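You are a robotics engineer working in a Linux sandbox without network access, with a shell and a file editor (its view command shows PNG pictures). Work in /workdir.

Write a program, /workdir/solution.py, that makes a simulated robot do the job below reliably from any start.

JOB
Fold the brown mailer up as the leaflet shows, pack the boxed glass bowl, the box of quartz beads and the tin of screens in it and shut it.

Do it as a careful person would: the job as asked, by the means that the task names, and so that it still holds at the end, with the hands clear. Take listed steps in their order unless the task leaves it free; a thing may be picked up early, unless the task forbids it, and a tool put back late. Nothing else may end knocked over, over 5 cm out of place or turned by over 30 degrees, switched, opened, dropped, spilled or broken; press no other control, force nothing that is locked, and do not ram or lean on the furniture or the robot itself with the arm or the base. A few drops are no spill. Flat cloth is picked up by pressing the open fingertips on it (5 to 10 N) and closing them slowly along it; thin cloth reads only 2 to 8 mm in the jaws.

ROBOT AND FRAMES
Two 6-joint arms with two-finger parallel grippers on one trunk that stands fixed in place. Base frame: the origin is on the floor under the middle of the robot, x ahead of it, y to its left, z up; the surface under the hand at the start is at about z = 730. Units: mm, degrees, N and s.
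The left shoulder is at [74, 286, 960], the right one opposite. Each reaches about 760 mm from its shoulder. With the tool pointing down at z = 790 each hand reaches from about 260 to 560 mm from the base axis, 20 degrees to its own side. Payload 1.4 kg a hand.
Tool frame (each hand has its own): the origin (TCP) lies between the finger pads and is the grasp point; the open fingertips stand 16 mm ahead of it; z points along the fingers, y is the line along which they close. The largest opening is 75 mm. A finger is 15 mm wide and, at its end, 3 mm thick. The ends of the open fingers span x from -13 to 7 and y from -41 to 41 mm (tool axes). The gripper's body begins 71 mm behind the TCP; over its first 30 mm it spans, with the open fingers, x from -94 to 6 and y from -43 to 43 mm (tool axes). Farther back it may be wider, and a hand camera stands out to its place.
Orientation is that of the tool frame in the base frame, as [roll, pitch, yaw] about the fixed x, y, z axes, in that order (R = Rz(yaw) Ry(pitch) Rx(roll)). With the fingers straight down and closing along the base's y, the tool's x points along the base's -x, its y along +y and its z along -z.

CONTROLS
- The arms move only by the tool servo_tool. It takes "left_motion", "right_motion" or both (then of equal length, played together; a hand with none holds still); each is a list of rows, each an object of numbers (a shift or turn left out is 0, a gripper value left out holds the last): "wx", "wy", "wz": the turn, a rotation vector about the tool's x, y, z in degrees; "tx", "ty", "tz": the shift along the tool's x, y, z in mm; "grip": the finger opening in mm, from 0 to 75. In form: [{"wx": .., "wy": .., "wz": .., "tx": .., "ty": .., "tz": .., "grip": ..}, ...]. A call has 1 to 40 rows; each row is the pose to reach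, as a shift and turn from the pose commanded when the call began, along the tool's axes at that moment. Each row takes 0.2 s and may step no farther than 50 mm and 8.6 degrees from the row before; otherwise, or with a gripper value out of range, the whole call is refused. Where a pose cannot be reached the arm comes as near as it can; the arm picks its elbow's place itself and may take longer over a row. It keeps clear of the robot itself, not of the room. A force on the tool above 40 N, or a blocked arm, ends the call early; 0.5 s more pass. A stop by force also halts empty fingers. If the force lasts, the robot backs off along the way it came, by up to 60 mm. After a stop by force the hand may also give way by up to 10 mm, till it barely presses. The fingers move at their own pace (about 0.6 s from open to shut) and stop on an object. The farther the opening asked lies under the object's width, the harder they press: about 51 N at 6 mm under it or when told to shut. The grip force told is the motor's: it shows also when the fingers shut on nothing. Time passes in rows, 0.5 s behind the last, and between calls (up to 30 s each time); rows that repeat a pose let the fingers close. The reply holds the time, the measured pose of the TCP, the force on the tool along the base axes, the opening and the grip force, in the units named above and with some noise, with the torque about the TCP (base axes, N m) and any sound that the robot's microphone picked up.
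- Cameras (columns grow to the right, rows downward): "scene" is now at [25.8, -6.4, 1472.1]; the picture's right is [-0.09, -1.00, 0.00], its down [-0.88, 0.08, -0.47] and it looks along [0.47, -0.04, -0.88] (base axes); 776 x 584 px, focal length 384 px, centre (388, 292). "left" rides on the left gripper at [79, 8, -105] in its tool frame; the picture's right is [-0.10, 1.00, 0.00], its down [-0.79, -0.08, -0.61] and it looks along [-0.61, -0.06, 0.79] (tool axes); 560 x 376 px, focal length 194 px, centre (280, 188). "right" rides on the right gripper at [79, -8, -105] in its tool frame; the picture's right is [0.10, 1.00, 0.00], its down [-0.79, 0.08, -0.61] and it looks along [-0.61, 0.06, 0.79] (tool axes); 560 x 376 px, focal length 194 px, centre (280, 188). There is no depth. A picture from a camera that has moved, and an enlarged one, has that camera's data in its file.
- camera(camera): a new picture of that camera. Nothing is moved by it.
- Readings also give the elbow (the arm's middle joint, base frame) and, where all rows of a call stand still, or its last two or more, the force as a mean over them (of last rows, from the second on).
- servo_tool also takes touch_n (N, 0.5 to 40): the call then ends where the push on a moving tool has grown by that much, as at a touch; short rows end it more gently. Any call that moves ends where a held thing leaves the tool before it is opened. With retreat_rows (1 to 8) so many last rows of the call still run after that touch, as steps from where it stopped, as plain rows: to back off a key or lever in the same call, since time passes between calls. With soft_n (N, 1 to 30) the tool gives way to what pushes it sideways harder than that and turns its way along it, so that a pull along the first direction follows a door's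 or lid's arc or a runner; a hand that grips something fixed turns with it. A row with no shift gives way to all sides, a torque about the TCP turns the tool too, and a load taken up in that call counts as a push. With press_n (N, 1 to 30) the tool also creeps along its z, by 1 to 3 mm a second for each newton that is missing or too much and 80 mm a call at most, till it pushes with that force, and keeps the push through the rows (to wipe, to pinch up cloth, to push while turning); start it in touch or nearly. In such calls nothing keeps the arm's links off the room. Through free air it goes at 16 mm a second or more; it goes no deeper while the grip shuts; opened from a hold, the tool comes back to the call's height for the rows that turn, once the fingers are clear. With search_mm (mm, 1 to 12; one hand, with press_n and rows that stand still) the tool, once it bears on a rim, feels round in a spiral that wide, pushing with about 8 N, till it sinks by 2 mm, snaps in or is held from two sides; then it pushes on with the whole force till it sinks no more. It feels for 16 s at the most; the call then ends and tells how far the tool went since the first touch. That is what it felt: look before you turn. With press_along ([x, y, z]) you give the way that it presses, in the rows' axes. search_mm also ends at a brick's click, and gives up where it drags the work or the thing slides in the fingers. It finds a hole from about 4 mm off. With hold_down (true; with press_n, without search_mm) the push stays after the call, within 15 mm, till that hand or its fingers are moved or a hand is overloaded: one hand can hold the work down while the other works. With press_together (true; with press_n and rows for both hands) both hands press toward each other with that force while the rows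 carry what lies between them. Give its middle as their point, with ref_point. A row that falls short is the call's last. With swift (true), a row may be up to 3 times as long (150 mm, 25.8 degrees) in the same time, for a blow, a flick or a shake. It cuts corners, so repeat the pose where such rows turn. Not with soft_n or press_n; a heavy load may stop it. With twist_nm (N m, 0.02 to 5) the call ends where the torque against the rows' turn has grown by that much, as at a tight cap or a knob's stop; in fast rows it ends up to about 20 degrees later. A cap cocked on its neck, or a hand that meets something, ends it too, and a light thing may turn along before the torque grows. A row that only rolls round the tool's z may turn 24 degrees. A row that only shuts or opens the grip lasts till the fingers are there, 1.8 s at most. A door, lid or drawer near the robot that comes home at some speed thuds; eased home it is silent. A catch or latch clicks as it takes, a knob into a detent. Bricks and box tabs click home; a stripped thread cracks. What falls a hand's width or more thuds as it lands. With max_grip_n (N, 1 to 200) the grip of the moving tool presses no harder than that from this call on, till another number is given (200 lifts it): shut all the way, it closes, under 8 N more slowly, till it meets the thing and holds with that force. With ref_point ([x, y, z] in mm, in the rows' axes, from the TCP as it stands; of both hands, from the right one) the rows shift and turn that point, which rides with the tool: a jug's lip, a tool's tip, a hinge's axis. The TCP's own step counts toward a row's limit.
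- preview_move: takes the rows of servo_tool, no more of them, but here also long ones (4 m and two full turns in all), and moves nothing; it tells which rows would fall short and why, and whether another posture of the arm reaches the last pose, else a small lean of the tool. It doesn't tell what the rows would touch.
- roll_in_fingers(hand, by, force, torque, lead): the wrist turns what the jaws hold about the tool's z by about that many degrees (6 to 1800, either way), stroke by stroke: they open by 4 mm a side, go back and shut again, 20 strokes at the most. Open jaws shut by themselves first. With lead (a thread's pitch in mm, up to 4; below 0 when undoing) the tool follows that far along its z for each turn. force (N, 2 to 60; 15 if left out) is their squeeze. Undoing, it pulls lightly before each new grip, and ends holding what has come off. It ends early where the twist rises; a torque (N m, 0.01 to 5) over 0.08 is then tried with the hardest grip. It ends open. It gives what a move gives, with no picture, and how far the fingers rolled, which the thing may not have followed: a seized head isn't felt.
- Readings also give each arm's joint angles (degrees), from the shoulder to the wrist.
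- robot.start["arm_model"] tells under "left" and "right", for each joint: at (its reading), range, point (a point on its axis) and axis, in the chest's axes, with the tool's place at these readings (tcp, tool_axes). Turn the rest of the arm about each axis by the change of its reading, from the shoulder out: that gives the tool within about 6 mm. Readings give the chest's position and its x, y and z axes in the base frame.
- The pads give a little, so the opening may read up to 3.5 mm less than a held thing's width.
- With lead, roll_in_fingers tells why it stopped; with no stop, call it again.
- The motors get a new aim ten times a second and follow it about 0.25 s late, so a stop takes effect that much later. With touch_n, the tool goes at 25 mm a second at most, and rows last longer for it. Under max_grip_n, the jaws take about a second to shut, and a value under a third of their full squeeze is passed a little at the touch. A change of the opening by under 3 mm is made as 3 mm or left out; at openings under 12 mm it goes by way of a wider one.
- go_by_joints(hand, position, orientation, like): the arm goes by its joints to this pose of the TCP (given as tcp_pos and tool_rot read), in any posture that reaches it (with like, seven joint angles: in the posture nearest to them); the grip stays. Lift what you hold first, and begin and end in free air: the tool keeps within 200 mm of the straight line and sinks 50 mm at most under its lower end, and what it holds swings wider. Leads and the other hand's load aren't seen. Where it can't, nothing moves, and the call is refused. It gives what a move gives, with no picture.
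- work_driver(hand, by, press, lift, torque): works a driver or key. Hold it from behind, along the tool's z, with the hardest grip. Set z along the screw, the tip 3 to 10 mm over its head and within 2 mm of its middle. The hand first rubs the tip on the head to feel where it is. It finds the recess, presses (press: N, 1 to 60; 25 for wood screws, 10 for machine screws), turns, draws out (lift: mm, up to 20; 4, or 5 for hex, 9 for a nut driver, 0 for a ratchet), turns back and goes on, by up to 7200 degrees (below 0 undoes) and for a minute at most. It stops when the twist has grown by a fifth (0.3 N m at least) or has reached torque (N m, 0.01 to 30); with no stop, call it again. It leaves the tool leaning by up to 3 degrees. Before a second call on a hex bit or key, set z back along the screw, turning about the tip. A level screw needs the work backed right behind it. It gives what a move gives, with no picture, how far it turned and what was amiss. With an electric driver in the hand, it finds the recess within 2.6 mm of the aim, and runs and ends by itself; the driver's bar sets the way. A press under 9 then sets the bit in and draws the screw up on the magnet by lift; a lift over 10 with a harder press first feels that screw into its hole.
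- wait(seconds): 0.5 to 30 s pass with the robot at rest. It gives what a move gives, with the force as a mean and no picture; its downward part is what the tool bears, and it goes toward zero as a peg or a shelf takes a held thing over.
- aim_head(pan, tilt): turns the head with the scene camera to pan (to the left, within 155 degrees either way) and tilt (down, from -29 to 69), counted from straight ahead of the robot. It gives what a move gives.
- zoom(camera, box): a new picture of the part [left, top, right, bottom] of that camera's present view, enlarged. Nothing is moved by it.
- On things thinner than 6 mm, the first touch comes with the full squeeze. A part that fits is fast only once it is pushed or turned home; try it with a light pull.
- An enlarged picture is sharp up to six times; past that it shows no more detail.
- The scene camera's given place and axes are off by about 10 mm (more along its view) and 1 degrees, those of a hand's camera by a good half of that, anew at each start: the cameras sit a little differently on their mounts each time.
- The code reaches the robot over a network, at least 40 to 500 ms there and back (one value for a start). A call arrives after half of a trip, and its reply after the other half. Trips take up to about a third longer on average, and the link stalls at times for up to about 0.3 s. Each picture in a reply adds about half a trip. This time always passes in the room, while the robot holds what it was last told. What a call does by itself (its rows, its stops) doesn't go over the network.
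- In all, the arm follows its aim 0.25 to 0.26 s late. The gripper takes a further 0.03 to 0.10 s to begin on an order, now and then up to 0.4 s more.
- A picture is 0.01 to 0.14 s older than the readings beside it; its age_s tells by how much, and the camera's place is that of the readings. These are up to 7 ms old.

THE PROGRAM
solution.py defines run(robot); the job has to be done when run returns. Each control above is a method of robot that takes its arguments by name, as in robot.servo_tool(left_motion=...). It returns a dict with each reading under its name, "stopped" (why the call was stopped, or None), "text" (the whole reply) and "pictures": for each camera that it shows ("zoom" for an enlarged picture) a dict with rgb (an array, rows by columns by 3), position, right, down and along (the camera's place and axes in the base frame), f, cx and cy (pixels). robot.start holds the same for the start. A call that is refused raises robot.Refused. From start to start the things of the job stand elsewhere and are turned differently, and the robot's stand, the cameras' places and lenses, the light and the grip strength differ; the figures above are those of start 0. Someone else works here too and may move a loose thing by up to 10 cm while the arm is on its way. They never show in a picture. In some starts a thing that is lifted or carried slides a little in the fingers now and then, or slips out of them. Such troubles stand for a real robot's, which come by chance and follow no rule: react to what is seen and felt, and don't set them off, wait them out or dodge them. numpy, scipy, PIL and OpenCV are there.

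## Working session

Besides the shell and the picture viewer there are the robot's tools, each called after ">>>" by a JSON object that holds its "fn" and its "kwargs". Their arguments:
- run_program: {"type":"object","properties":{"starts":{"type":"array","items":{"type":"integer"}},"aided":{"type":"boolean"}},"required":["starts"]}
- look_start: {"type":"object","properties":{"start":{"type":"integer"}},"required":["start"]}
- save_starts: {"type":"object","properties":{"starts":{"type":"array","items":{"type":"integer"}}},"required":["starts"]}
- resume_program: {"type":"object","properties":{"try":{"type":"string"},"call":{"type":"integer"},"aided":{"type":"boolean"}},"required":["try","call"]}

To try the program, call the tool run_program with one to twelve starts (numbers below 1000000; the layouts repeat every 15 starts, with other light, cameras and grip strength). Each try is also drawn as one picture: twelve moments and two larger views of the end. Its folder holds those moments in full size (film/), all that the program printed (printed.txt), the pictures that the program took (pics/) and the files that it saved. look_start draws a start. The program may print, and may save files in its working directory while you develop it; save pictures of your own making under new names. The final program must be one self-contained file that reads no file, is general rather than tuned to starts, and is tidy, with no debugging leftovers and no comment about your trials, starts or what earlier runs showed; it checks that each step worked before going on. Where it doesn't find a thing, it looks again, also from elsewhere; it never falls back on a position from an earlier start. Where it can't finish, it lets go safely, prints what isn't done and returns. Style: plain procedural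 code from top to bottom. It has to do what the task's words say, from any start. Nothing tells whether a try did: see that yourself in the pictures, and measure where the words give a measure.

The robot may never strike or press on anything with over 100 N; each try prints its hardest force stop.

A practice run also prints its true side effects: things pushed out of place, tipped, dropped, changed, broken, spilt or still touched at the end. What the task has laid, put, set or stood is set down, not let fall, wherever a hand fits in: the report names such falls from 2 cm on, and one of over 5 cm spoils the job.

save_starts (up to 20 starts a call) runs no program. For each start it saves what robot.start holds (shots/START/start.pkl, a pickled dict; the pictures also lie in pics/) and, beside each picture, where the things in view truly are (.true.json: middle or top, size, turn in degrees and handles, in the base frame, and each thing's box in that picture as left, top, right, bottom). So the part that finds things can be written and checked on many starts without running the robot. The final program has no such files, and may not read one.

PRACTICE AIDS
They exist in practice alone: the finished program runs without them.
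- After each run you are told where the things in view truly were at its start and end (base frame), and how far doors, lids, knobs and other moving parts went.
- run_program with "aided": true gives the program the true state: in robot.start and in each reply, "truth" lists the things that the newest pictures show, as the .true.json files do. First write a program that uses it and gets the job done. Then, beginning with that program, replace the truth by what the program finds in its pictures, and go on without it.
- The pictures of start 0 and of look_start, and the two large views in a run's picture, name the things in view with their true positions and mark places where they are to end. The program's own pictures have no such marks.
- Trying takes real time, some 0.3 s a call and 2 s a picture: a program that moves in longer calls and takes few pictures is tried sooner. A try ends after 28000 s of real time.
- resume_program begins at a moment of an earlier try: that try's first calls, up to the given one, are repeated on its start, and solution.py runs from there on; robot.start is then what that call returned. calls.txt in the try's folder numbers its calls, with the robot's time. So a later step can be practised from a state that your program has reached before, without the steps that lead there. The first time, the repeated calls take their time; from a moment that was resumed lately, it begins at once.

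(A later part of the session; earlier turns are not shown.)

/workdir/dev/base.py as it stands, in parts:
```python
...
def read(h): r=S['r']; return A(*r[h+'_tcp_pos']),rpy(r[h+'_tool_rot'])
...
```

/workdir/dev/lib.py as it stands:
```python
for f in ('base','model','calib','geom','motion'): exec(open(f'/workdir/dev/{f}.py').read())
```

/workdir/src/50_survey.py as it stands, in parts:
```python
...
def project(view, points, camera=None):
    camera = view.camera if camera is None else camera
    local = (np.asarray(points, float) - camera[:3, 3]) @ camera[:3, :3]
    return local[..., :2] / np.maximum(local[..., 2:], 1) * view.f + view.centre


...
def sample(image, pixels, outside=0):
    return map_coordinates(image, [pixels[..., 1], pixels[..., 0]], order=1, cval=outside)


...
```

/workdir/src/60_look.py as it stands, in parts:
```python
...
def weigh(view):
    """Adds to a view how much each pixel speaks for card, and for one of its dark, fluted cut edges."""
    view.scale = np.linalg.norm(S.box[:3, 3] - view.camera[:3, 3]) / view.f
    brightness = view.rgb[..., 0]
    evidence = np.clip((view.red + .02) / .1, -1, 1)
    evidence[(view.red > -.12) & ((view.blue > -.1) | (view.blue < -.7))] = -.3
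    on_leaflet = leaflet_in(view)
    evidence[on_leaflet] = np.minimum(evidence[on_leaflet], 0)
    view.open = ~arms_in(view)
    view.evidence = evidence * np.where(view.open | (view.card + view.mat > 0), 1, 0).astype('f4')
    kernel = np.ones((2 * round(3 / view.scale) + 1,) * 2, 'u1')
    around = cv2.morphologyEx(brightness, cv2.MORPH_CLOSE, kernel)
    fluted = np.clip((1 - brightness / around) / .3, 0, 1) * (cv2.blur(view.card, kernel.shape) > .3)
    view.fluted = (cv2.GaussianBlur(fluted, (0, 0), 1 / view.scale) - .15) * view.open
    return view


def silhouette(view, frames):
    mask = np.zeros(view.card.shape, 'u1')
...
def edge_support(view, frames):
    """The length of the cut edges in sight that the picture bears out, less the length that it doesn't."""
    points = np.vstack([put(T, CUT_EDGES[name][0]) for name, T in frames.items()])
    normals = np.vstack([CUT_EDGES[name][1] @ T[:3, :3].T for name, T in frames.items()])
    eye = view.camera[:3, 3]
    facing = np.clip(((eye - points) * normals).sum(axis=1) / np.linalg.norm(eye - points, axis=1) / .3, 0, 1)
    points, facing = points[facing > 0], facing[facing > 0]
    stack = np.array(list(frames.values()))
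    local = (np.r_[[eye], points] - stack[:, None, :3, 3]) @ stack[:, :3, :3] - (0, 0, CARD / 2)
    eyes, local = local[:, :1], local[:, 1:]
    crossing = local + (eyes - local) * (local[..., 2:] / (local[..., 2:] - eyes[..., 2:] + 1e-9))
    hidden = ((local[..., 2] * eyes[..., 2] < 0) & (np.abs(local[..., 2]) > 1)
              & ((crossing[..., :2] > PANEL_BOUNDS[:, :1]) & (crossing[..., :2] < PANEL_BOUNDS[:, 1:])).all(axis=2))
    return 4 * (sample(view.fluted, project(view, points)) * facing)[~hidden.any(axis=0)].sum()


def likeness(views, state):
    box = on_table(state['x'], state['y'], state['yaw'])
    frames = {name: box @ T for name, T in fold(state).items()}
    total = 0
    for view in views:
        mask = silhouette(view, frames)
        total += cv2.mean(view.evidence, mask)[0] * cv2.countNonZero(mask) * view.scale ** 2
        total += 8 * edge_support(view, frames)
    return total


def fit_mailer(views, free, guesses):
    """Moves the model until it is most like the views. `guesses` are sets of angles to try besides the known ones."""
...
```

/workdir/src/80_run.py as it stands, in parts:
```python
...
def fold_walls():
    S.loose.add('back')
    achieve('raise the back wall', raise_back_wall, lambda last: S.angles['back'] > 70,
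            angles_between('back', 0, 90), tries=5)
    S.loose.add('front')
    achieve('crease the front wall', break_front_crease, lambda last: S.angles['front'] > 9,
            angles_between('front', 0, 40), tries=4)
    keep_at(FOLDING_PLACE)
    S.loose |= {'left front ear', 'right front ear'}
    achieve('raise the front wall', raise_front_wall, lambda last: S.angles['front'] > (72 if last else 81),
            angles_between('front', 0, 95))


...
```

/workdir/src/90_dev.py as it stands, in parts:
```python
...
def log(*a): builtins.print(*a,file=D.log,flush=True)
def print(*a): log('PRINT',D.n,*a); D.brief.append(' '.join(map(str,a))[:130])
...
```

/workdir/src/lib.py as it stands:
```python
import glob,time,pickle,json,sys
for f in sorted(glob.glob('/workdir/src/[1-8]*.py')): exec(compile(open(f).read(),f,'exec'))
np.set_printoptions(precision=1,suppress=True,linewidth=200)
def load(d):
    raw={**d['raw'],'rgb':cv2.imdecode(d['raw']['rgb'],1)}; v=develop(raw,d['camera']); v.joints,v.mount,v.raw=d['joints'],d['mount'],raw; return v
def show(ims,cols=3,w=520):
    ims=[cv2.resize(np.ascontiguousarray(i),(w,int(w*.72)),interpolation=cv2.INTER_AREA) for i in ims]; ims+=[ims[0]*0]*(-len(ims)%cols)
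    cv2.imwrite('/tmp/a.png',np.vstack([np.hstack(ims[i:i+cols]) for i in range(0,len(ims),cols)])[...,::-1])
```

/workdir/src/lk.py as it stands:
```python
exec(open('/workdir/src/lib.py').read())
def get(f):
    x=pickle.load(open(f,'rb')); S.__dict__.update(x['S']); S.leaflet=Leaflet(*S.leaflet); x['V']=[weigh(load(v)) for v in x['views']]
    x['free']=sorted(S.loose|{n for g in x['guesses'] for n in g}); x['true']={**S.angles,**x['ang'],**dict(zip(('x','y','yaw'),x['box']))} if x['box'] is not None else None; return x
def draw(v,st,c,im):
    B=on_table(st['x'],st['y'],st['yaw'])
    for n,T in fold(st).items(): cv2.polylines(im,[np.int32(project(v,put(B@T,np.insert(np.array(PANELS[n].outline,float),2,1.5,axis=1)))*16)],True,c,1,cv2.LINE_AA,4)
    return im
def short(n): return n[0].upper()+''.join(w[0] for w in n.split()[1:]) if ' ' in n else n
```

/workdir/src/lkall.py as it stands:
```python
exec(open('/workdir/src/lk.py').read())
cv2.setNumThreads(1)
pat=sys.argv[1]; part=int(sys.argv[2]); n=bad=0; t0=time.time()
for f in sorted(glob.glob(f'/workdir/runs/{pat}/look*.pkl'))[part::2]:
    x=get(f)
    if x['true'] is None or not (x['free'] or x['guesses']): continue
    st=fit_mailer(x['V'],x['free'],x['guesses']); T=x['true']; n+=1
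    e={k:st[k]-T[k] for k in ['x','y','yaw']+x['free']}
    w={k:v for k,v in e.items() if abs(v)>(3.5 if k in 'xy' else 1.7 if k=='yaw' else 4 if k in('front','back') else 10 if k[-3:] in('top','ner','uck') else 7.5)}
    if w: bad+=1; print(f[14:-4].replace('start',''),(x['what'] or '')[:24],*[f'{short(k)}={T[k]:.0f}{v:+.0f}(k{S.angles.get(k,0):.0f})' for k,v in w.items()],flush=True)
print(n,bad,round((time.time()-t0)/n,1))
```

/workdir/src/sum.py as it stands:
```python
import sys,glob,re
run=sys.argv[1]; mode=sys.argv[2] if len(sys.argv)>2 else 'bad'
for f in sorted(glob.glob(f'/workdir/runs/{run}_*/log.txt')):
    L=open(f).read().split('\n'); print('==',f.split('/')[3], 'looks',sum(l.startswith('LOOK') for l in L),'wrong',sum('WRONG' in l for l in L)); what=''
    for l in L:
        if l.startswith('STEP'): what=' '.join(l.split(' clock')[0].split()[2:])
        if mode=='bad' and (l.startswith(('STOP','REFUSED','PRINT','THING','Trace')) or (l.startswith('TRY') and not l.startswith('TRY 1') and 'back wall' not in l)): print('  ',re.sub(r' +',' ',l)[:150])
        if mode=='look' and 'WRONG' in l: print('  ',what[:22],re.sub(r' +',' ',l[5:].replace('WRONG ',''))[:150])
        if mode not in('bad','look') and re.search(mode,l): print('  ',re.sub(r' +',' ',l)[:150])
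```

View /tmp/a.png

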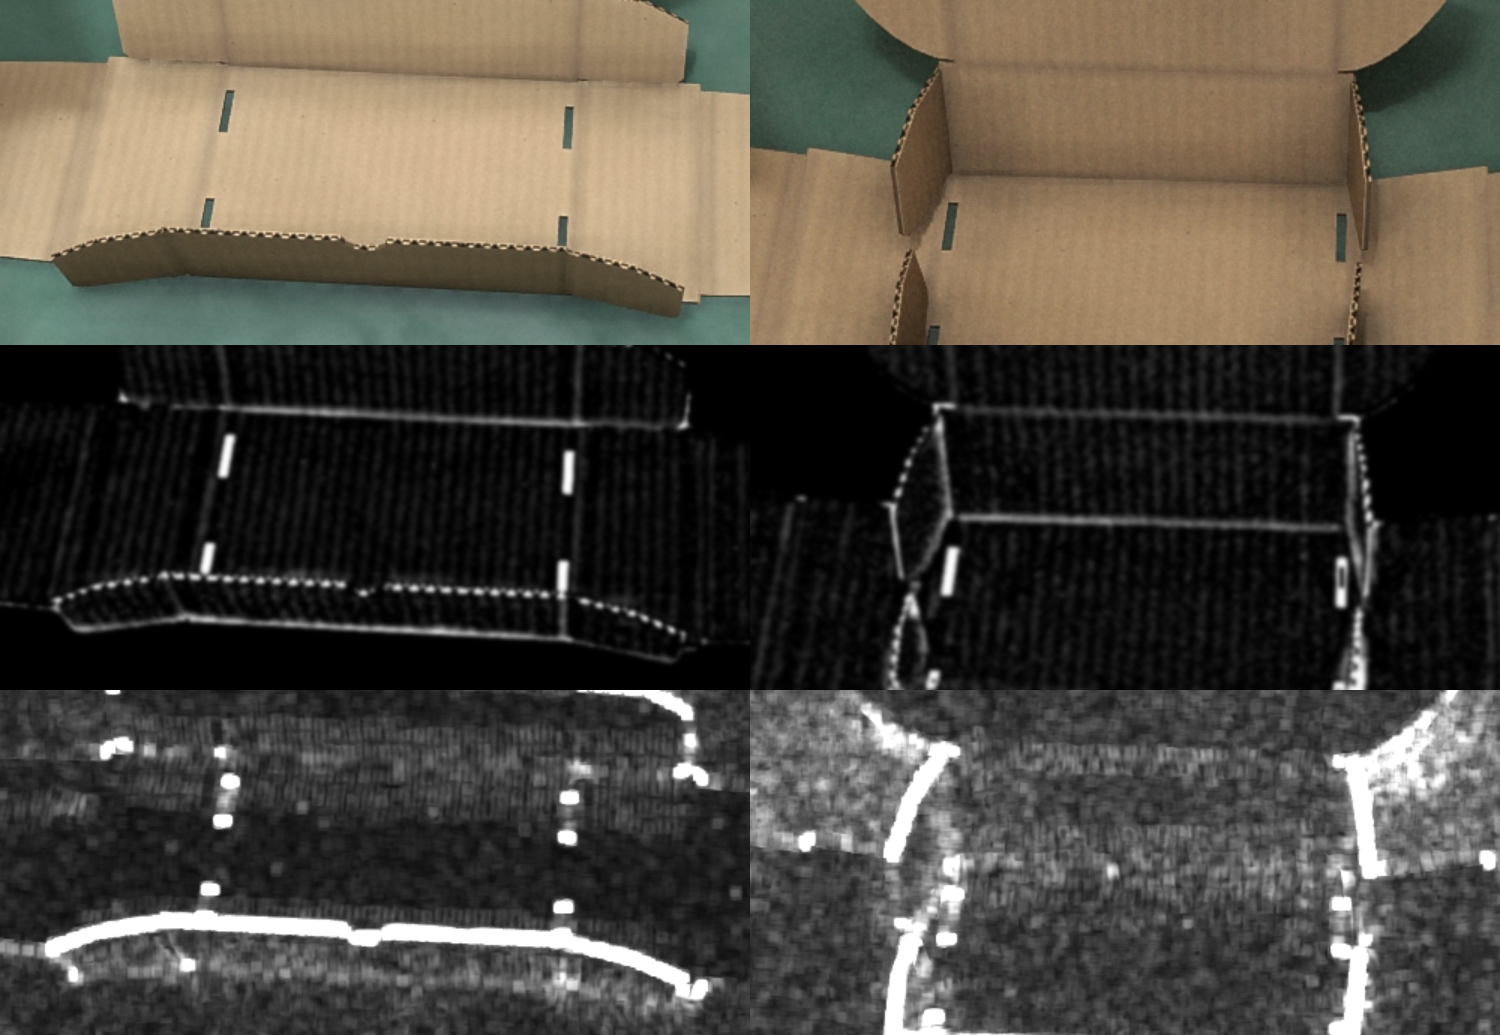

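```bash
cd /workdir; cp src/60_look.py /tmp/60_old.py; (python3 src/lkall.py '090_*' 0 > /tmp/o0 &  python3 src/lkall.py '090_*' 1 > /tmp/o1; wait); cat /tmp/o0 /tmp/o1 | grep -v "lock the left\|shut the lid" | cut -c1-150
python3 - <<'E'
p='/workdir/src/60_look.py'; s=open(p).read()
old=s[s.index("    fluted = np.clip((1 - brightness / around)"):s.index("    return view\n\n\ndef silhouette")]
new='''    speckle = np.sqrt(np.abs(cv2.cornerMinEigenVal(np.log(brightness), 2 * round(1.5 / view.scale) + 1))) / view.scale
    fluted = np.clip((1 - brightness / around) / .3, 0, 1) + np.clip((speckle - .07) / .2, 0, 1)
    fluted *= cv2.blur(view.card, kernel.shape) > .3
    view.fluted = (cv2.GaussianBlur(fluted, (0, 0), 1 / view.scale) - .15) * view.open
'''
open(p,'w').write(s.replace(old,new))
E
(python3 src/lkall.py '090_*' 0 > /tmp/n0 &  python3 src/lkall.py '090_*' 1 > /tmp/n1; wait); echo NEW; cat /tmp/n0 /tmp/n1 | grep -v "lock the left\|shut the lid"| cut -c1-150
```

```text
090_30/look07 raise the front wall front=88-21(k85)
090_33/look10 crease the front wall back=82-8(k89)
090_39/look08 raise the front wall front=86-19(k85)
89 19 0.8
090_30/look08 raise the front wall front=90-23(k85) Lfe=-24+9(k-8) Rfe=-24+10(k-8)
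090_32/look14 lock the right side wall Rfe=90+8(k88)
090_34/look11 raise the front wall front=88-22(k85) Lfe=-17+8(k0) Rfe=-17+8(k0)
090_39/look09 raise the front wall front=90-22(k85) Lfe=-22+10(k-6) Rfe=-22+12(k-6)
090_41/look06 crease the front wall back=76+5(k76)
88 13 0.8
NEW
090_31/look06 crease the front wall back=78+4(k76)
090_33/look10 crease the front wall x=461-6(k0) back=82-10(k89) front=26+6(k18)
090_41/look13 lock the right side wall Ri=91-43(k90) Rt=88-28(k90)
89 18 0.5
090_32/look14 lock the right side wall Rfe=90+8(k88)
090_39/look15 lock the right side wall Ri=92-42(k90) Rt=88-27(k90)
090_41/look06 crease the front wall back=76+5(k76)
090_44/look11 lock the right side wall Ri=91-38(k90) Rt=88-29(k90)
88 10 0.5
```

```bash
cd /workdir; cat > /tmp/v.py <<'E'
exec(open('/workdir/src/lk.py').read())
ims=[]
for f in ['090_start41/look13','090_start39/look15']:
    x=get(f'/workdir/runs/{f}.pkl'); v=x['V'][0]
    st=fit_mailer(x['V'],x['free'],x['guesses']); T=x['true']
    print({short(k):round(st[k]) for k in x['free']},likeness(x['V'],st),likeness(x['V'],T))
    g=lambda a:np.dstack([np.uint8(np.clip(a,0,1)*255)]*3)
    ims+=[v.raw['rgb'],draw(v,st,(255,0,0),g((v.fluted+.15)/1.5))]
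show(ims,2,700)
E
python3 /tmp/v.py
```

```text
{'back': 91, 'front': 90, 'Lbe': 80, 'Lfe': 86, 'Lo': 15, 'Rbe': 86, 'Rfe': 87, 'Ri': 48, 'Ro': 90, 'Rt': 60} 80200.73152909377 77386.92563610026
{'back': 92, 'front': 88, 'Lbe': 80, 'Lfe': 85, 'Lo': 13, 'Rbe': 87, 'Rfe': 87, 'Ri': 50, 'Ro': 90, 'Rt': 60} 77912.4901196493 74298.80230034083
```

View /tmp/a.png

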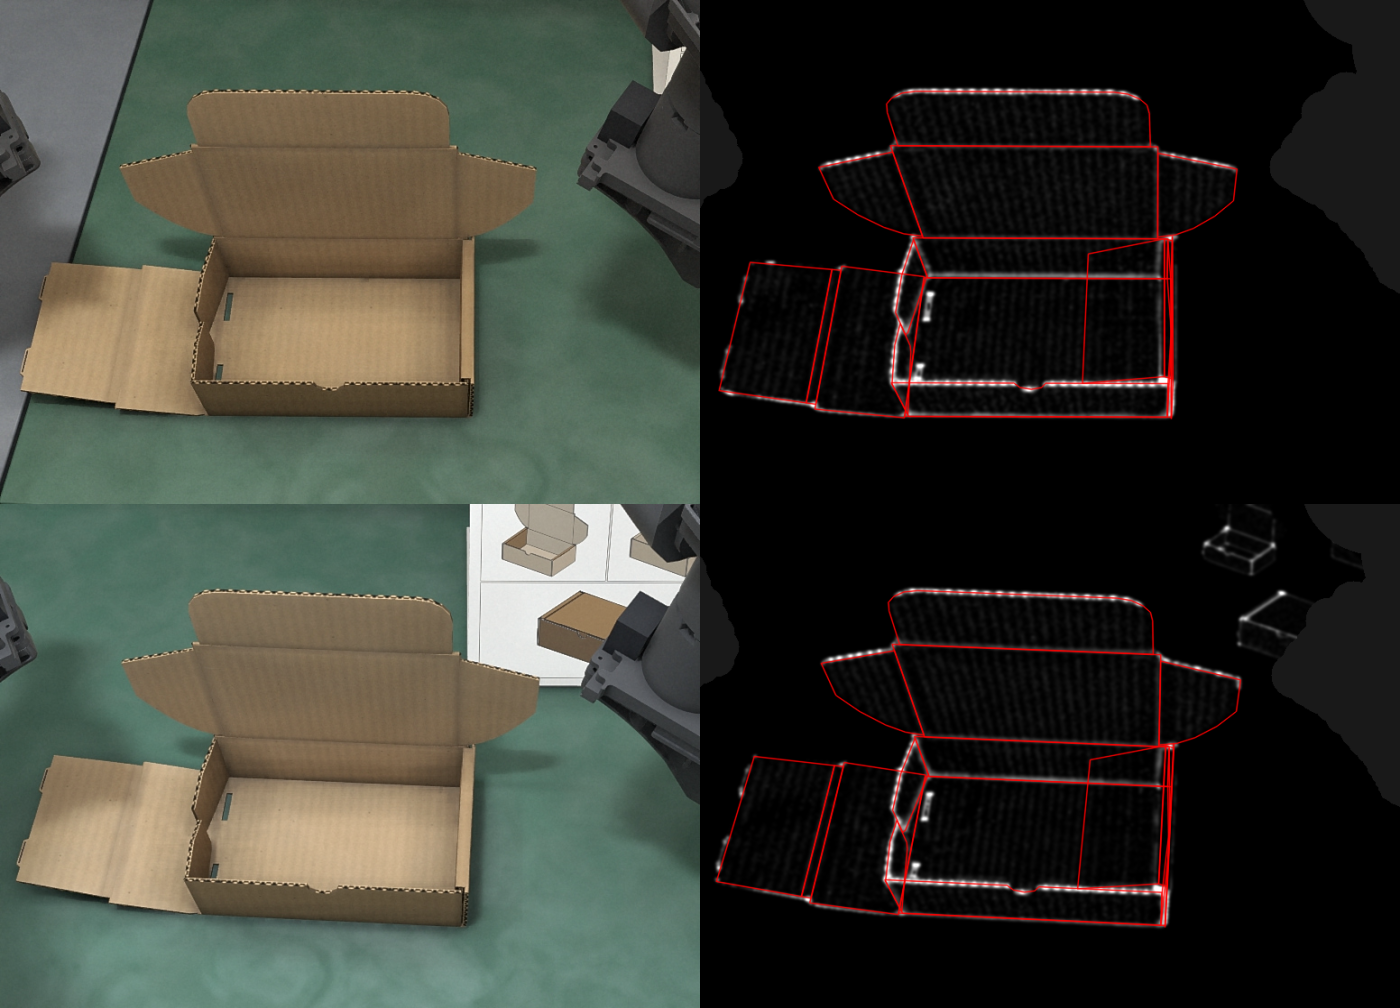

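```bash
cd /workdir; python3 - <<'E'
p='/workdir/src/60_look.py'; s=open(p).read()
old=s[s.index("    return 4 * (sample(view.fluted"):s.index("\n\ndef likeness")]
new='''    pixels, facing = project(view, points[~hidden.any(axis=0)]), facing[~hidden.any(axis=0)]
    crowding = np.exp(-cdist(pixels, pixels, 'sqeuclidean') * view.scale ** 2 / 8) @ facing
    return 5 * (sample(view.fluted, pixels) * facing / np.maximum(crowding, 1)).sum()
'''
open(p,'w').write(s.replace(old,new))
E
cat > /tmp/reg.sh <<'E'
cd /workdir; export OMP_NUM_THREADS=1 OPENBLAS_NUM_THREADS=1
(python3 src/lkall.py "$1" 0 > /tmp/n0 &  python3 src/lkall.py "$1" 1 > /tmp/n1; wait); cat /tmp/n0 /tmp/n1 | cut -c1-150
E
sh /tmp/reg.sh '0[89][03]_*'
```

```text
083_24/look16 lock the left side wall Lbe=90-8(k82)
083_27/look18 lock the left side wall Lbe=90-8(k82) Li=90+13(k90)
090_32/look23 shut the lid Lw=91-8(k92)
090_33/look10 crease the front wall x=461-9(k0) back=82-12(k89) front=26+10(k18)
090_33/look18 lock the left side wall Li=88-34(k90) Lt=91-42(k90)
090_34/look18 lock the left side wall Li=89+14(k90)
090_36/look05 crease the front wall front=0-6(k0)
090_36/look13 lock the left side wall Li=89+12(k90)
090_39/look16 lock the left side wall Lt=89-26(k90)
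090_44/look12 lock the left side wall Li=90+14(k90)
153 10 0.8
083_22/look17 lock the left side wall x=401+4(k0) Li=90+14(k90)
083_24/look15 lock the right side wall Rt=88-10(k90)
083_24/look25 shut the lid Lw=91-8(k91)
083_27/look17 lock the right side wall Rt=88-14(k90)
090_31/look17 lock the left side wall Lbe=90-8(k81)
090_35/look13 lock the left side wall Li=90+14(k90)
090_40/look13 lock the left side wall Lbe=90-8(k81) Li=89+14(k90)
090_41/look06 crease the front wall back=76+5(k76)
090_41/look14 lock the left side wall Li=89+15(k90)
148 9 0.8
```

```bash
cd /workdir; cat > /tmp/v.py <<'E'
exec(open('/workdir/src/lk.py').read())
ims=[]
for f in ['090_start33/look18','090_start39/look16','090_start33/look10']:
    x=get(f'/workdir/runs/{f}.pkl'); v=x['V'][0]
    st=fit_mailer(x['V'],x['free'],x['guesses']); T=x['true']
    print({short(k):round(st[k]) for k in x['free']},likeness(x['V'],st),likeness(x['V'],{**st,**{k:T[k] for k in ('left top','left inner')}}))
    g=lambda a:np.dstack([np.uint8(np.clip(a,0,1)*255)]*3)
    ims+=[v.raw['rgb'],draw(v,st,(255,0,0),g((v.fluted+.15)/1.5))]
show(ims,2,640)
E
python3 /tmp/v.py
```

```text
{'back': 89, 'front': 91, 'Lbe': 82, 'Lfe': 85, 'Li': 54, 'Lo': 90, 'Lt': 49} 65998.50336476737 65826.85436126025
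{'back': 90, 'front': 90, 'Lbe': 82, 'Lfe': 86, 'Li': 81, 'Lo': 90, 'Lt': 64} 65876.6420092797 65846.17039848928
{'back': 70, 'front': 36} 101756.50682228785 101756.50682228785
```

View /tmp/a.png

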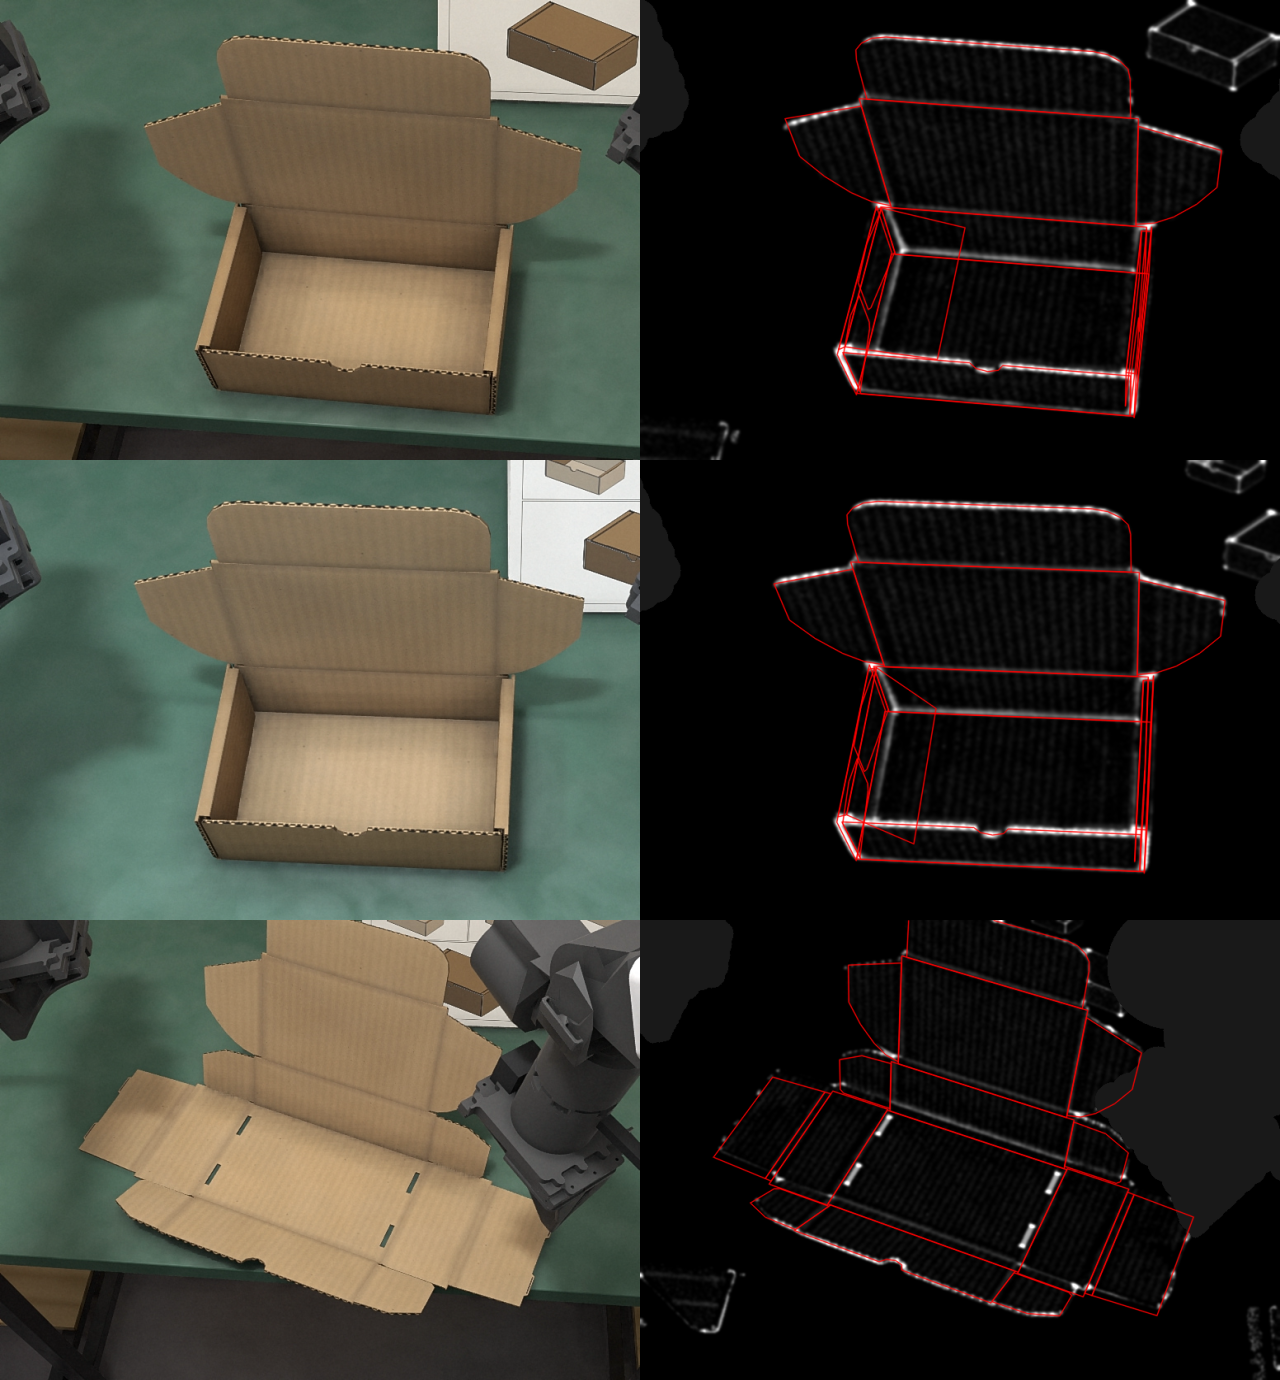

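```bash
cd /workdir; python3 - <<'E'
p='/workdir/src/60_look.py'; s=open(p).read()
old=s[s.index("    fluted *= cv2.blur(view.card"):s.index("    return view\n\n\ndef silhouette")]
new='''    on_card = cv2.blur(view.card, kernel.shape)
    view.fluted = (cv2.GaussianBlur(fluted * (on_card > .3), (0, 0), 1 / view.scale) - .1 - .25 * on_card ** 4) * view.open
'''
open(p,'w').write(s.replace(old,new))
E
sh /tmp/reg.sh '0[89][03]_*'; grep -A22 "STEP.*crease the front" runs/090_start33/log.txt | cut -c1-170
```

```text
083_16/look21 lock the left side wall Li=89+14(k90)
083_24/look16 lock the left side wall Lbe=90-8(k82)
083_27/look18 lock the left side wall Lbe=90-8(k82) Li=90+14(k90)
090_31/look06 crease the front wall back=78+4(k76)
090_33/look10 crease the front wall x=461-7(k0) back=82-12(k89) front=26+8(k18)
090_33/look18 lock the left side wall Lbe=90-8(k80) Lt=91-49(k90)
090_34/look18 lock the left side wall Li=89+16(k90)
090_36/look13 lock the left side wall Lbe=90-8(k81) Li=89+15(k90)
090_39/look16 lock the left side wall x=403+6(k0) front=89-6(k88) Li=90+15(k90)
090_44/look12 lock the left side wall Li=90+14(k90)
153 10 0.9
083_18/look09 crease the front wall front=-9-4(k-9)
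083_22/look17 lock the left side wall x=401+4(k0) Li=90+14(k90)
083_24/look25 shut the lid Lw=91-8(k91)
090_30/look14 lock the right side wall Rt=88-22(k90)
090_31/look17 lock the left side wall Lbe=90-8(k81)
090_34/look17 lock the right side wall Ri=92-41(k90) Rt=88-23(k90)
090_35/look13 lock the left side wall Li=90+14(k90)
090_40/look13 lock the left side wall x=409+8(k0) front=89-7(k88) Lbe=90-8(k81) Li=89+16(k90)
090_41/look06 crease the front wall back=76+5(k76)
090_41/look14 lock the left side wall Li=89+14(k90)
148 10 0.8
STEP 201 crease the front wall clock 434 real 655 cpu 35 [395.5 182.9   8.8]
TRY 1 crease the front wall
203 take_lid:1181 l [101  84 139] e [0 2 0] F [-2 -1  0] w50.4  
204 take_lid:1182 l [ 96  84 141] e [1 0 0] F [5 2 1] w2.1 Lw=4 box[391 183   6] 
LOOK 9 206 ok e [ 0.2  0.  -0.2] front=0-1 back=85+4 lid=5-5 Lw=12-12 1s 
207 travel hold_down:1151<break_front_crease:1404 r back=85 Lw=12 lid=5 box[448 120 -19]t1 0s
208 hold_down:1152 r [-73 -10   3] e [-2  0  3] F [0 2 0] w0.0  
209 hold_down:1153 r [-73 -10   3] e [-1 -2 -3] F [ 0 -3 15] w0.0  
210 break_front_crease:1405 l [-54  84 220] e [ 1  3 -3] F [ 6  2 -1] w2.1 front=49 back=74 Lw=1 lid=-4 box[430 124 -21]t50 ROOM-35
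212 break_front_crease:1407 l [ 22  84 196] e [0 1 0] F [-5 -4 -1] w2.1 Lo=2 front=27 back=76 Lw=2 lid=-1 box[444 119 -21]t27 ROOM0
213 lift_off:1157 r [-73 -10  10] e [-1  0 -2] F [ 1  1 -3] w0.0  box[442 119 -22]t27 
214 lift_off:1158 r [-73 -10  15] e [ 0 -1 -2] F [ 0  0 -4] w0.0  
215 break_front_crease:1409 r [-103  -80   75] e [-2  0  0] F [ 1  5 -2] w0.0  
216 break_front_crease:1410 l [ 76  84 144] e [-5 -6  4] F [-4 -1  3] w2.3 back=90 Lw=8 lid=4 box[459 111 -19]t1 ROOM-39
217 leave_lid:1188 l [ 81  84 144] e [ 0  0 -2] F [3 1 2] w45.2 Lo=0 back=82 Lw=10 lid=2 box[461 111 -20] ROOM-39
218 leave_lid:1189 l [ 81 154 164] e [-1  2 -4] F [ 8  4 -1] w45.2  box[461 112 -18] ROOM-57
LOOK 10 221 WRONG e [-0.2  0.4 -0.1] front=26-1 back=82-8 Lw=11-11 1s 
STEP 221 move the mailer clock 493 real 758 cpu 38 [461.  112.5 -18. ]
TRY 1 move the mailer
223 take_lid:1181 l [101  84 139] e [-2  3 -3] F [3 2 2] w50.2 back=72 ROOM-65
224 take_lid:1182 l [ 96  84 141] e [-1  0  1] F [-2 -1  2] w2.1 back=86 Lw=3 lid=8 box[507  79  -5]t1 ROOM-65
226 leave_lid:1188 l [ 96  84 141] e [ 0  1 -1] F [ 6  1 -2] w45.2 back=73 Lw=9 lid=1 box[438 110  -2] 
227 leave_lid:1189 l [ 96 154 161] e [2 0 2] F [-8 -4 -1] w45.2  ROOM-6
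```

```bash
cd /workdir; for s in 30 31 32 33 34 35 36 39 40 41 43 44; do echo "$s: $(grep -h -A1 '   !' runs/090_start$s/log.txt | grep -v '^--' | tr '\n' ' ' | sed -E 's/ +/ /g; s/ [lr] \[[^!]*(!|$)/ !/g' | cut -c1-600)"; done | cut -c1-520; grep -A24 "STEP.*lock the left" runs/090_start33/log.txt | cut -c1-190
```

```text
30:  ! 311 heard: click, click 311 seat_side_wall:1538 ! 333 heard: click, click 333 seat_side_wall:1537 !
31:  ! 307 heard: click, click 307 seat_side_wall:1537 ! 338 heard: click, click 338 seat_side_wall:1537 !
32:  ! 314 heard: click, click 314 press_side_wall:1547 ! 331 heard: click, click 331 seat_side_wall:1537 !
33:  ! 336 heard: click, click 336 seat_side_wall:1537 ! 358 heard: click, click 358 seat_side_wall:1537 !
34:  ! 132 left hand out of reach, approached as far as the arm can: row 13 (row 13: the arm would meet the robot's body; LOOK 6 135 ok e [ 0.2 -0.1 0.4] 0s ! 349 heard: click, click 349 seat_side_wall:1537 ! 371 heard: click, click 371 seat_side_wall:1537 !
35:  ! 275 heard: click, click 275 seat_side_wall:1537 ! 297 heard: click, click 297 seat_side_wall:1537 !
36:  ! 278 heard: click, click 278 press_side_wall:1547 ! 296 heard: click, click 296 seat_side_wall:1537 !
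39:  ! 320 heard: click, click 320 seat_side_wall:1537 ! 342 heard: click, click 342 seat_side_wall:1537 !
40:  ! 283 heard: click, click 283 seat_side_wall:1537 ! 306 heard: click, click 306 seat_side_wall:1537 !
41:  ! 300 heard: click, click 300 seat_side_wall:1537 ! 322 heard: click, click 322 seat_side_wall:1537 !
43:  ! 282 heard: click, click 282 seat_side_wall:1538 ! 303 heard: click, click 303 seat_side_wall:1537 !
44:  ! 271 heard: click, click 271 seat_side_wall:1537 ! 293 heard: click, click 293 seat_side_wall:1537 !
STEP 347 lock the left side wall clock 824 real 1302 cpu 52 [438.5 115.   -1.2]
TRY 1 lock the left side wall
349 close_left_side:1570 r [-28 -95  28] e [-1  2  3] F [0 0 1] w29.9  
350 close_left_side:1571 r [-28 -95  28] e [-1  1  2] F [1 1 1] w8.6  box[439 118  -2] 
351 close_left_side:1572 r [-28 -95  28] e [-2  0  0] F [ 0  4 12] w8.6  
353 roll_side_wall:1518 l [-10 218  20] e [ 0  8 -5] F [ 5  8 -2] w0.0 Li=-2 Lt=-2 
354 roll_side_wall:1519 l [-28 105 117] e [-1 -2  0] F [ 4  2 -2] w9.9 Lfe=89 Li=4 Lt=8 Lo=82 Rt=89 box[439 110  -1] 
355 roll_side_wall:1525 l [-28  71  26] e [ 1 -4  2] F [ 0 -2  4] w32.0 Li=53 Lt=98 Lo=89 Lbe=90 Rfe=90 
356 seat_side_wall:1533 l [-28  95  32] e [ 1 -2 -1] F [ 2 -2  1] w8.6 Li=106 Lt=74 box[439 111  -1] 
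357 seat_side_wall:1536 l [-28  95  32] e [ 1 -2 -1] F [-4 -1 -1] w9.4  
   ! 358 heard: click, click
358 seat_side_wall:1537 l [-28  95  22] e [ 1 -2  4] F [1 0 9] w9.6 Li=100 Lt=81 
359 seat_side_wall:1538 l [-28  95  26] e [-1 -1 -1] F [-2  1  0] w30.4  
360 seat_side_wall:1539 l [-43  95  94] e [ 0  0 -2] F [ 0  1 -3] w30.4  
361 close_left_side:1575 r [-43 -95  94] e [-1  1 -2] F [ 0 -1 -3] w29.6 Rt=88 
364 press_side_wall:1546 l [-15  93  72] e [-2 -1 -2] F [ 0 -1  1] w0.0  
365 press_side_wall:1547 l [-15  93  66] e [-8  2 -5] F [-1 -2 27] w0.0 Li=89 Lt=90 
366 press_side_wall:1548 l [-35  93 100] e [ 2  1 -2] F [ 2 -1 -2] w0.0  box[439 114  -2] 
LOOK 18 369 WRONG e [0.1 0.8 0.4] front=89-0 back=89+1 Lfe=90-4 Lbe=90-7 Lo=90+1 Lt=91-1 Li=88+15 Lw=9-9 1s 
ITEM 370 tin of screens [ 394.9 -257.9  -85.6] [-1.2  2.  -0. ]
STEP 370 move the mailer clock 880 real 1446 cpu 54 [439.  114.5  -1.4]
TRY 1 move the mailer
372 take_lid:1181 l [ 64  84 145] e [-1  1 -2] F [ 7  3 -2] w50.4  
373 take_lid:1182 l [ 64  84 145] e [1 0 0] F [7 2 1] w2.1 Lw=2 
375 leave_lid:1188 l [ 64  84 145] e [-1  0 -2] F [ 4  1 -1] w45.2 Lw=9 box[431  12  -2] 
```

```bash
cd /workdir; cat > /tmp/var.py <<'E'
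exec(open('/workdir/src/lk.py').read())
cv2.setNumThreads(1)
def mk(ws,o1,o2):
    def weigh2(view):
        view=_w(view); b=view.rgb[...,0]; kernel = np.ones((2 * round(3 / view.scale) + 1,) * 2, 'u1')
        around = cv2.morphologyEx(b, cv2.MORPH_CLOSE, kernel)
        sp=np.sqrt(np.abs(cv2.cornerMinEigenVal(np.log(b), 2 * round(1.5 / view.scale) + 1))) / view.scale
        f=np.clip((1 - b / around) / .3, 0, 1) + ws*np.clip((sp - .07) / .2, 0, 1); oc=cv2.blur(view.card, kernel.shape)
        view.fluted=(cv2.GaussianBlur(f*(oc>.3),(0,0),1/view.scale)-o1-o2*oc**4)*view.open; return view
    return weigh2
_w=weigh
files=sorted(glob.glob('/workdir/runs/090_*/look*.pkl'))+sorted(glob.glob('/workdir/runs/083_*/look*.pkl'))
for ws,o1,o2 in eval(sys.argv[1]):
    weigh=mk(ws,o1,o2); E=[]; out=[]; M=[]
    for f in files:
        x=get(f)
        if x['true'] is None or not (x['free'] or x['guesses']) or 'lock' in (x['what'] or ''): continue
        st=fit_mailer(x['V'],x['free'],x['guesses']); T=x['true']
        e={k:st[k]-T[k] for k in ['x','y','yaw']+x['free']}
        E.append([e['x'],e['y'],e['yaw'],e.get('back',np.nan),e.get('front',np.nan),np.mean([abs(v) for k,v in e.items() if 'ear' in k] or np.nan),np.mean([abs(v) for k,v in e.items() if 'wing' in k and x['what']!='shut the lid'] or np.nan)])
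        w={k:v for k,v in e.items() if abs(v)>(3.5 if k in 'xy' else 1.7 if k=='yaw' else 5 if k in('front','back') else 12 if x['what']=='shut the lid' else 7.5)}
        if w: out.append(f[20:-4].replace('start','')+' '+' '.join(f'{short(k)}{v:+.0f}' for k,v in w.items()))
        if x['what']=='raise the front wall' and T['front']>80:
            g=lambda R:max(likeness(x['V'],{**st,'front':fr,'left front ear':e,'right front ear':e}) for fr in R for e in range(0,-28,-4)); M.append(g(range(82,92))-g(range(60,76)))
    print((ws,o1,o2),'rms',np.sqrt(np.nanmean(np.square(E),0)).round(2).tolist(),'margin',np.sort(M)[:4].round(),out,flush=True)
E
export OMP_NUM_THREADS=1 OPENBLAS_NUM_THREADS=1; (timeout 570 python3 /tmp/var.py "[(.5,.15,0),(1,.15,0)]" > /tmp/v0 2>&1 & timeout 570 python3 /tmp/var.py "[(0,.15,0),(.6,.1,.12)]" > /tmp/v1 2>&1; wait); cat /tmp/v0 /tmp/v1 | cut -c1-500
```

```text
(0.5, 0.15, 0) rms [0.9, 0.74, 0.42, 1.68, 1.35, 0.42, 0.57] margin [1313. 1398. 1438. 1500.] ['art33/look10 x-6 back-10 front+6', 'art16/look28 tuck+10', 'art18/look08 front-6']
(1, 0.15, 0) rms [0.98, 0.77, 0.42, 1.72, 1.47, 0.47, 0.58] margin [2184. 2189. 2192. 2248.] ['art33/look10 x-9 back-12 front+10', 'art36/look05 front-6', 'art16/look28 tuck+10']
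(0, 0.15, 0) rms [0.79, 0.74, 0.42, 1.62, 4.04, 2.01, 0.54] margin [426. 511. 517. 561.] ['art30/look07 front-21 Lfe+8 Rfe+8', 'art30/look08 front-23 Lfe+10 Rfe+11', 'art33/look10 back-8', 'art34/look11 front-22 Lfe+8 Rfe+10', 'art39/look08 front-19', 'art39/look09 front-22 Lfe+10 Rfe+13', 'art18/look08 front-6']
(0.6, 0.1, 0.12) rms [0.93, 0.75, 0.42, 1.67, 1.32, 0.42, 0.53] margin [1274. 1397. 1421. 1484.] ['art33/look10 x-7 back-11 front+8', 'art16/look28 tuck+10']
```

```bash
cd /workdir; python3 - <<'E'
p='/workdir/src/60_look.py'; s=open(p).read()
old=s[s.index("    speckle = np.sqrt("):s.index("    return view\n\n\ndef silhouette")]
new='''    speckle = np.sqrt(np.abs(cv2.cornerMinEigenVal(np.log(brightness), 2 * round(1.5 / view.scale) + 1))) / view.scale
    fluted = np.clip((1 - brightness / around) / .3, 0, 1) + np.clip((speckle - .07) / .4, 0, .5)
    fluted *= cv2.blur(view.card, kernel.shape) > .3
    view.fluted = (cv2.GaussianBlur(fluted, (0, 0), 1 / view.scale) - .15) * view.open
'''
open(p,'w').write(s.replace(old,new))
E
grep -n "def weigh" -A20 src/60_look.py | tail -12; python3 src/sum.py 090 'STEP.*(raise the back|crease the front)|prise_lid:[0-9]+ l \[[0-9 ]+\] e.*back=|slipped' | grep -c . ; for s in 30 31 32 33 34 35 36 39 40 41 43 44; do echo "$s prise-lines $(grep -c prise_lid runs/090_start$s/log.txt) minROOM $(grep -o 'ROOM-[0-9]*' runs/090_start$s/log.txt | tr -d 'ROM' | sort -n | head -1) $(grep -h 'STEP.*raise the back' runs/090_start$s/log.txt | grep -o '\[.*') $(grep -h SURVEY runs/090_start$s/log.txt | sed 's/.*leaflet//' | tr -s ' ')"; done
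```

```text
48-    view.evidence = evidence * np.where(view.open | (view.card + view.mat > 0), 1, 0).astype('f4')
49-    kernel = np.ones((2 * round(3 / view.scale) + 1,) * 2, 'u1')
50-    around = cv2.morphologyEx(brightness, cv2.MORPH_CLOSE, kernel)
51-    speckle = np.sqrt(np.abs(cv2.cornerMinEigenVal(np.log(brightness), 2 * round(1.5 / view.scale) + 1))) / view.scale
52-    fluted = np.clip((1 - brightness / around) / .3, 0, 1) + np.clip((speckle - .07) / .4, 0, .5)
53-    fluted *= cv2.blur(view.card, kernel.shape) > .3
54-    view.fluted = (cv2.GaussianBlur(fluted, (0, 0), 1 / view.scale) - .15) * view.open
55-    return view
56-
57-
58-def silhouette(view, frames):
59-    mask = np.zeros(view.card.shape, 'u1')
70
30 prise-lines 8 minROOM  [386.6 125.8   9.9]  [548.9 -68.5 730. ] -1.0 table [ 189.2 -490.5] [745.7 405.9]
31 prise-lines 8 minROOM -22 [370.5 153.4   4.1]  [494.4 -72.9 730. ] 2.0 table [ 215.2 -503.1] [766.3 389.5]
32 prise-lines 8 minROOM -13 [387.5 197.1  16.1]  [587.9 53.2 730. ] 5.0 table [ 234.6 -392.9] [814.9 516.8]
33 prise-lines 8 minROOM -65 [393.  182.4  10.2]  [693.7 113.7 730. ] 2.0 table [ 372. -315.] [924. 573.]
34 prise-lines 8 minROOM  [365.9 191.6  21.4]  [578.6 83.9 730. ] 1.0 table [ 238.5 -345.6] [792.1 547.1]
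35 prise-lines 12 minROOM  [365.4 107.5  10.4]  [ 599.2 -119.5 730. ] -1.0 table [ 237. -543.] [795.4 354.1]
36 prise-lines 8 minROOM  [348.1 145.4   2.9]  [562.3 -54.4 730. ] 1.0 table [ 205.9 -480.3] [759.2 414.2]
39 prise-lines 8 minROOM  [381.3 187.    9.8]  [566.2 22.5 730. ] 4.0 table [ 243.4 -402.9] [800.9 493.5]
40 prise-lines 8 minROOM  [413.2 147.9  16.3]  [646.8 -2.3 730. ] -2.0 table [ 302.3 -433.4] [858.7 459.3]
41 prise-lines 16 minROOM  [377.5 158.3   1.8]  [ 601.1 -117.1 730. ] 1.0 table [ 241.2 -540.7] [799.6 356.4]
43 prise-lines 8 minROOM  [369.7 122.2  20.1]  [541.9 -66.1 730. ] 1.0 table [ 175. -494.1] [745.3 410.9]
44 prise-lines 8 minROOM  [397.6 120.5  28.8]  [572.2 -11.1 730. ] -10.0 table [ 229.8 -495.7] [802.3 411.4]
```

```bash
cd /workdir; sed -n '/STEP.*slide the blank/,/STEP.*crease the front/p' runs/090_start33/log.txt | cut -c1-150 | tr -s ' ' | head -70
```

```text
STEP 108 slide the blank within reach clock 189 real 272 cpu 16 [485.1 265.1 -1.8]
TRY 1 slide the blank within reach
111 slide_blank:1302 l [20 0 3] e [-3 -1 -1] F [-4 0 14] w74.6 
113 slide_blank:1310 l [20 0 38] e [-2 -1 -2] F [ 3 -1 -2] w74.9 box[409 202 -5] 
LOOK 5 117 ok e [-0.3 0.6 -0.1] 0s 
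TRY 2 slide the blank within reach
119 slide_blank:1302 l [93 60 3] e [-4 -1 0] F [ 4 0 11] w0.0 
121 slide_blank:1302 r [ -20 -195 3] e [ 0 -3 0] F [ 2 1 13] w0.0 
123 slide_blank:1310 l [93 60 38] e [ 0 0 -1] F [ 0 1 -3] w0.0 box[393 186 8] 
124 slide_blank:1310 r [ -20 -195 38] e [ 0 -1 -3] F [ 1 0 -2] w0.0 
LOOK 6 127 ok e [-0. 0.4 -0.2] 0s 
TRY 3 slide the blank within reach
129 slide_blank:1302 l [93 60 3] e [-3 0 -1] F [-2 -1 11] w0.0 
131 slide_blank:1302 r [ -20 -195 3] e [-2 -4 0] F [ 4 1 12] w0.0 
133 slide_blank:1310 l [93 60 38] e [-1 0 -1] F [ 1 -1 -4] w0.0 box[393 183 10] 
134 slide_blank:1310 r [ -20 -195 38] e [-2 0 -3] F [ 0 0 -3] w0.0 
LOOK 7 137 ok e [-0.2 0.4 -0.1] 0s 
CALIB 153 [12, 6] [393.3 183. 10.2] [388.6 179.1 10.1] 1s
CALIB 169 [12, 11] [393. 182.4 10.2] [388.6 179.1 10.1] 1s
STEP 170 raise the back wall clock 346 real 501 cpu 33 [393. 182.4 10.2]
TRY 1 raise the back wall
172 hold_down:1152 r [20 44 3] e [-1 -2 2] F [-7 -7 2] w0.0 
173 hold_down:1153 r [20 44 3] e [-4 -2 -5] F [-5 -6 20] w0.0 
174 break_back_crease:1369 r [20 44 3] e [-2 -3 -4] F [-4 -3 19] w0.0 
176 prise_lid:1354 l [239 108 0] e [-3 2 0] F [7 0 7] w74.6 box[394 184 10] 
177 prise_lid:1355 l [232 106 0] e [-2 1 -1] F [1 4 6] w74.9 
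178 prise_lid:1356 l [200 106 99] e [-28 -7 -5] F [10 0 -1] w74.9 back=2 
179 prise_lid:1360 l [246 110 45] e [ 2 2 -1] F [-4 0 0] w74.9 ROOM-14
180 prise_lid:1354 l [239 108 0] e [-1 3 0] F [6 0 8] w74.9 
181 prise_lid:1355 l [232 106 0] e [-1 1 -1] F [-1 3 7] w74.9 
182 prise_lid:1356 l [200 106 99] e [-6 -1 -4] F [11 4 1] w74.9 back=28 Lw=7 lid=13 
184 prise_lid:1360 l [246 110 45] e [4 2 5] F [0 0 2] w74.9 back=8 Lw=1 lid=-2 ROOM-14
185 lift_off:1157 r [20 44 10] e [ 0 0 -1] F [ 3 3 -3] w0.0 
186 lift_off:1158 r [20 44 70] e [ 1 1 -1] F [ 0 0 -3] w0.0 
188 hold_down:1152 r [-28 -70 3] e [0 1 2] F [-1 -2 4] w0.0 
189 hold_down:1153 r [-28 -70 3] e [-4 0 -4] F [-4 -3 13] w0.0 
191 raise_back_wall:1387 l [242 120 5] e [21 13 17] F [-8 6 15] w0.0 
192 raise_back_wall:1388 l [228 116 2] e [ 3 11 -2] F [10 5 0] w0.0 box[396 182 8] 
194 raise_back_wall:1389 l [-49 116 106] e [-3 3 -2] F [4 1 1] w0.0 back=129 Lw=29 lid=8 
196 raise_back_wall:1391 l [135 187 176] e [-1 0 0] F [-7 -2 -2] w0.0 back=72 Lw=21 lid=1 
197 lift_off:1157 r [-28 -70 10] e [0 0 0] F [ 2 2 -3] w0.0 
198 lift_off:1158 r [-28 -70 70] e [ 0 1 -1] F [-1 0 -4] w0.0 
LOOK 8 201 ok e [-0.1 -0.2 -0.4] back=72+2 Lw=21-21 1s 
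STEP 201 crease the front wall clock 434 real 655 cpu 35 [395.5 182.9 8.8]
```

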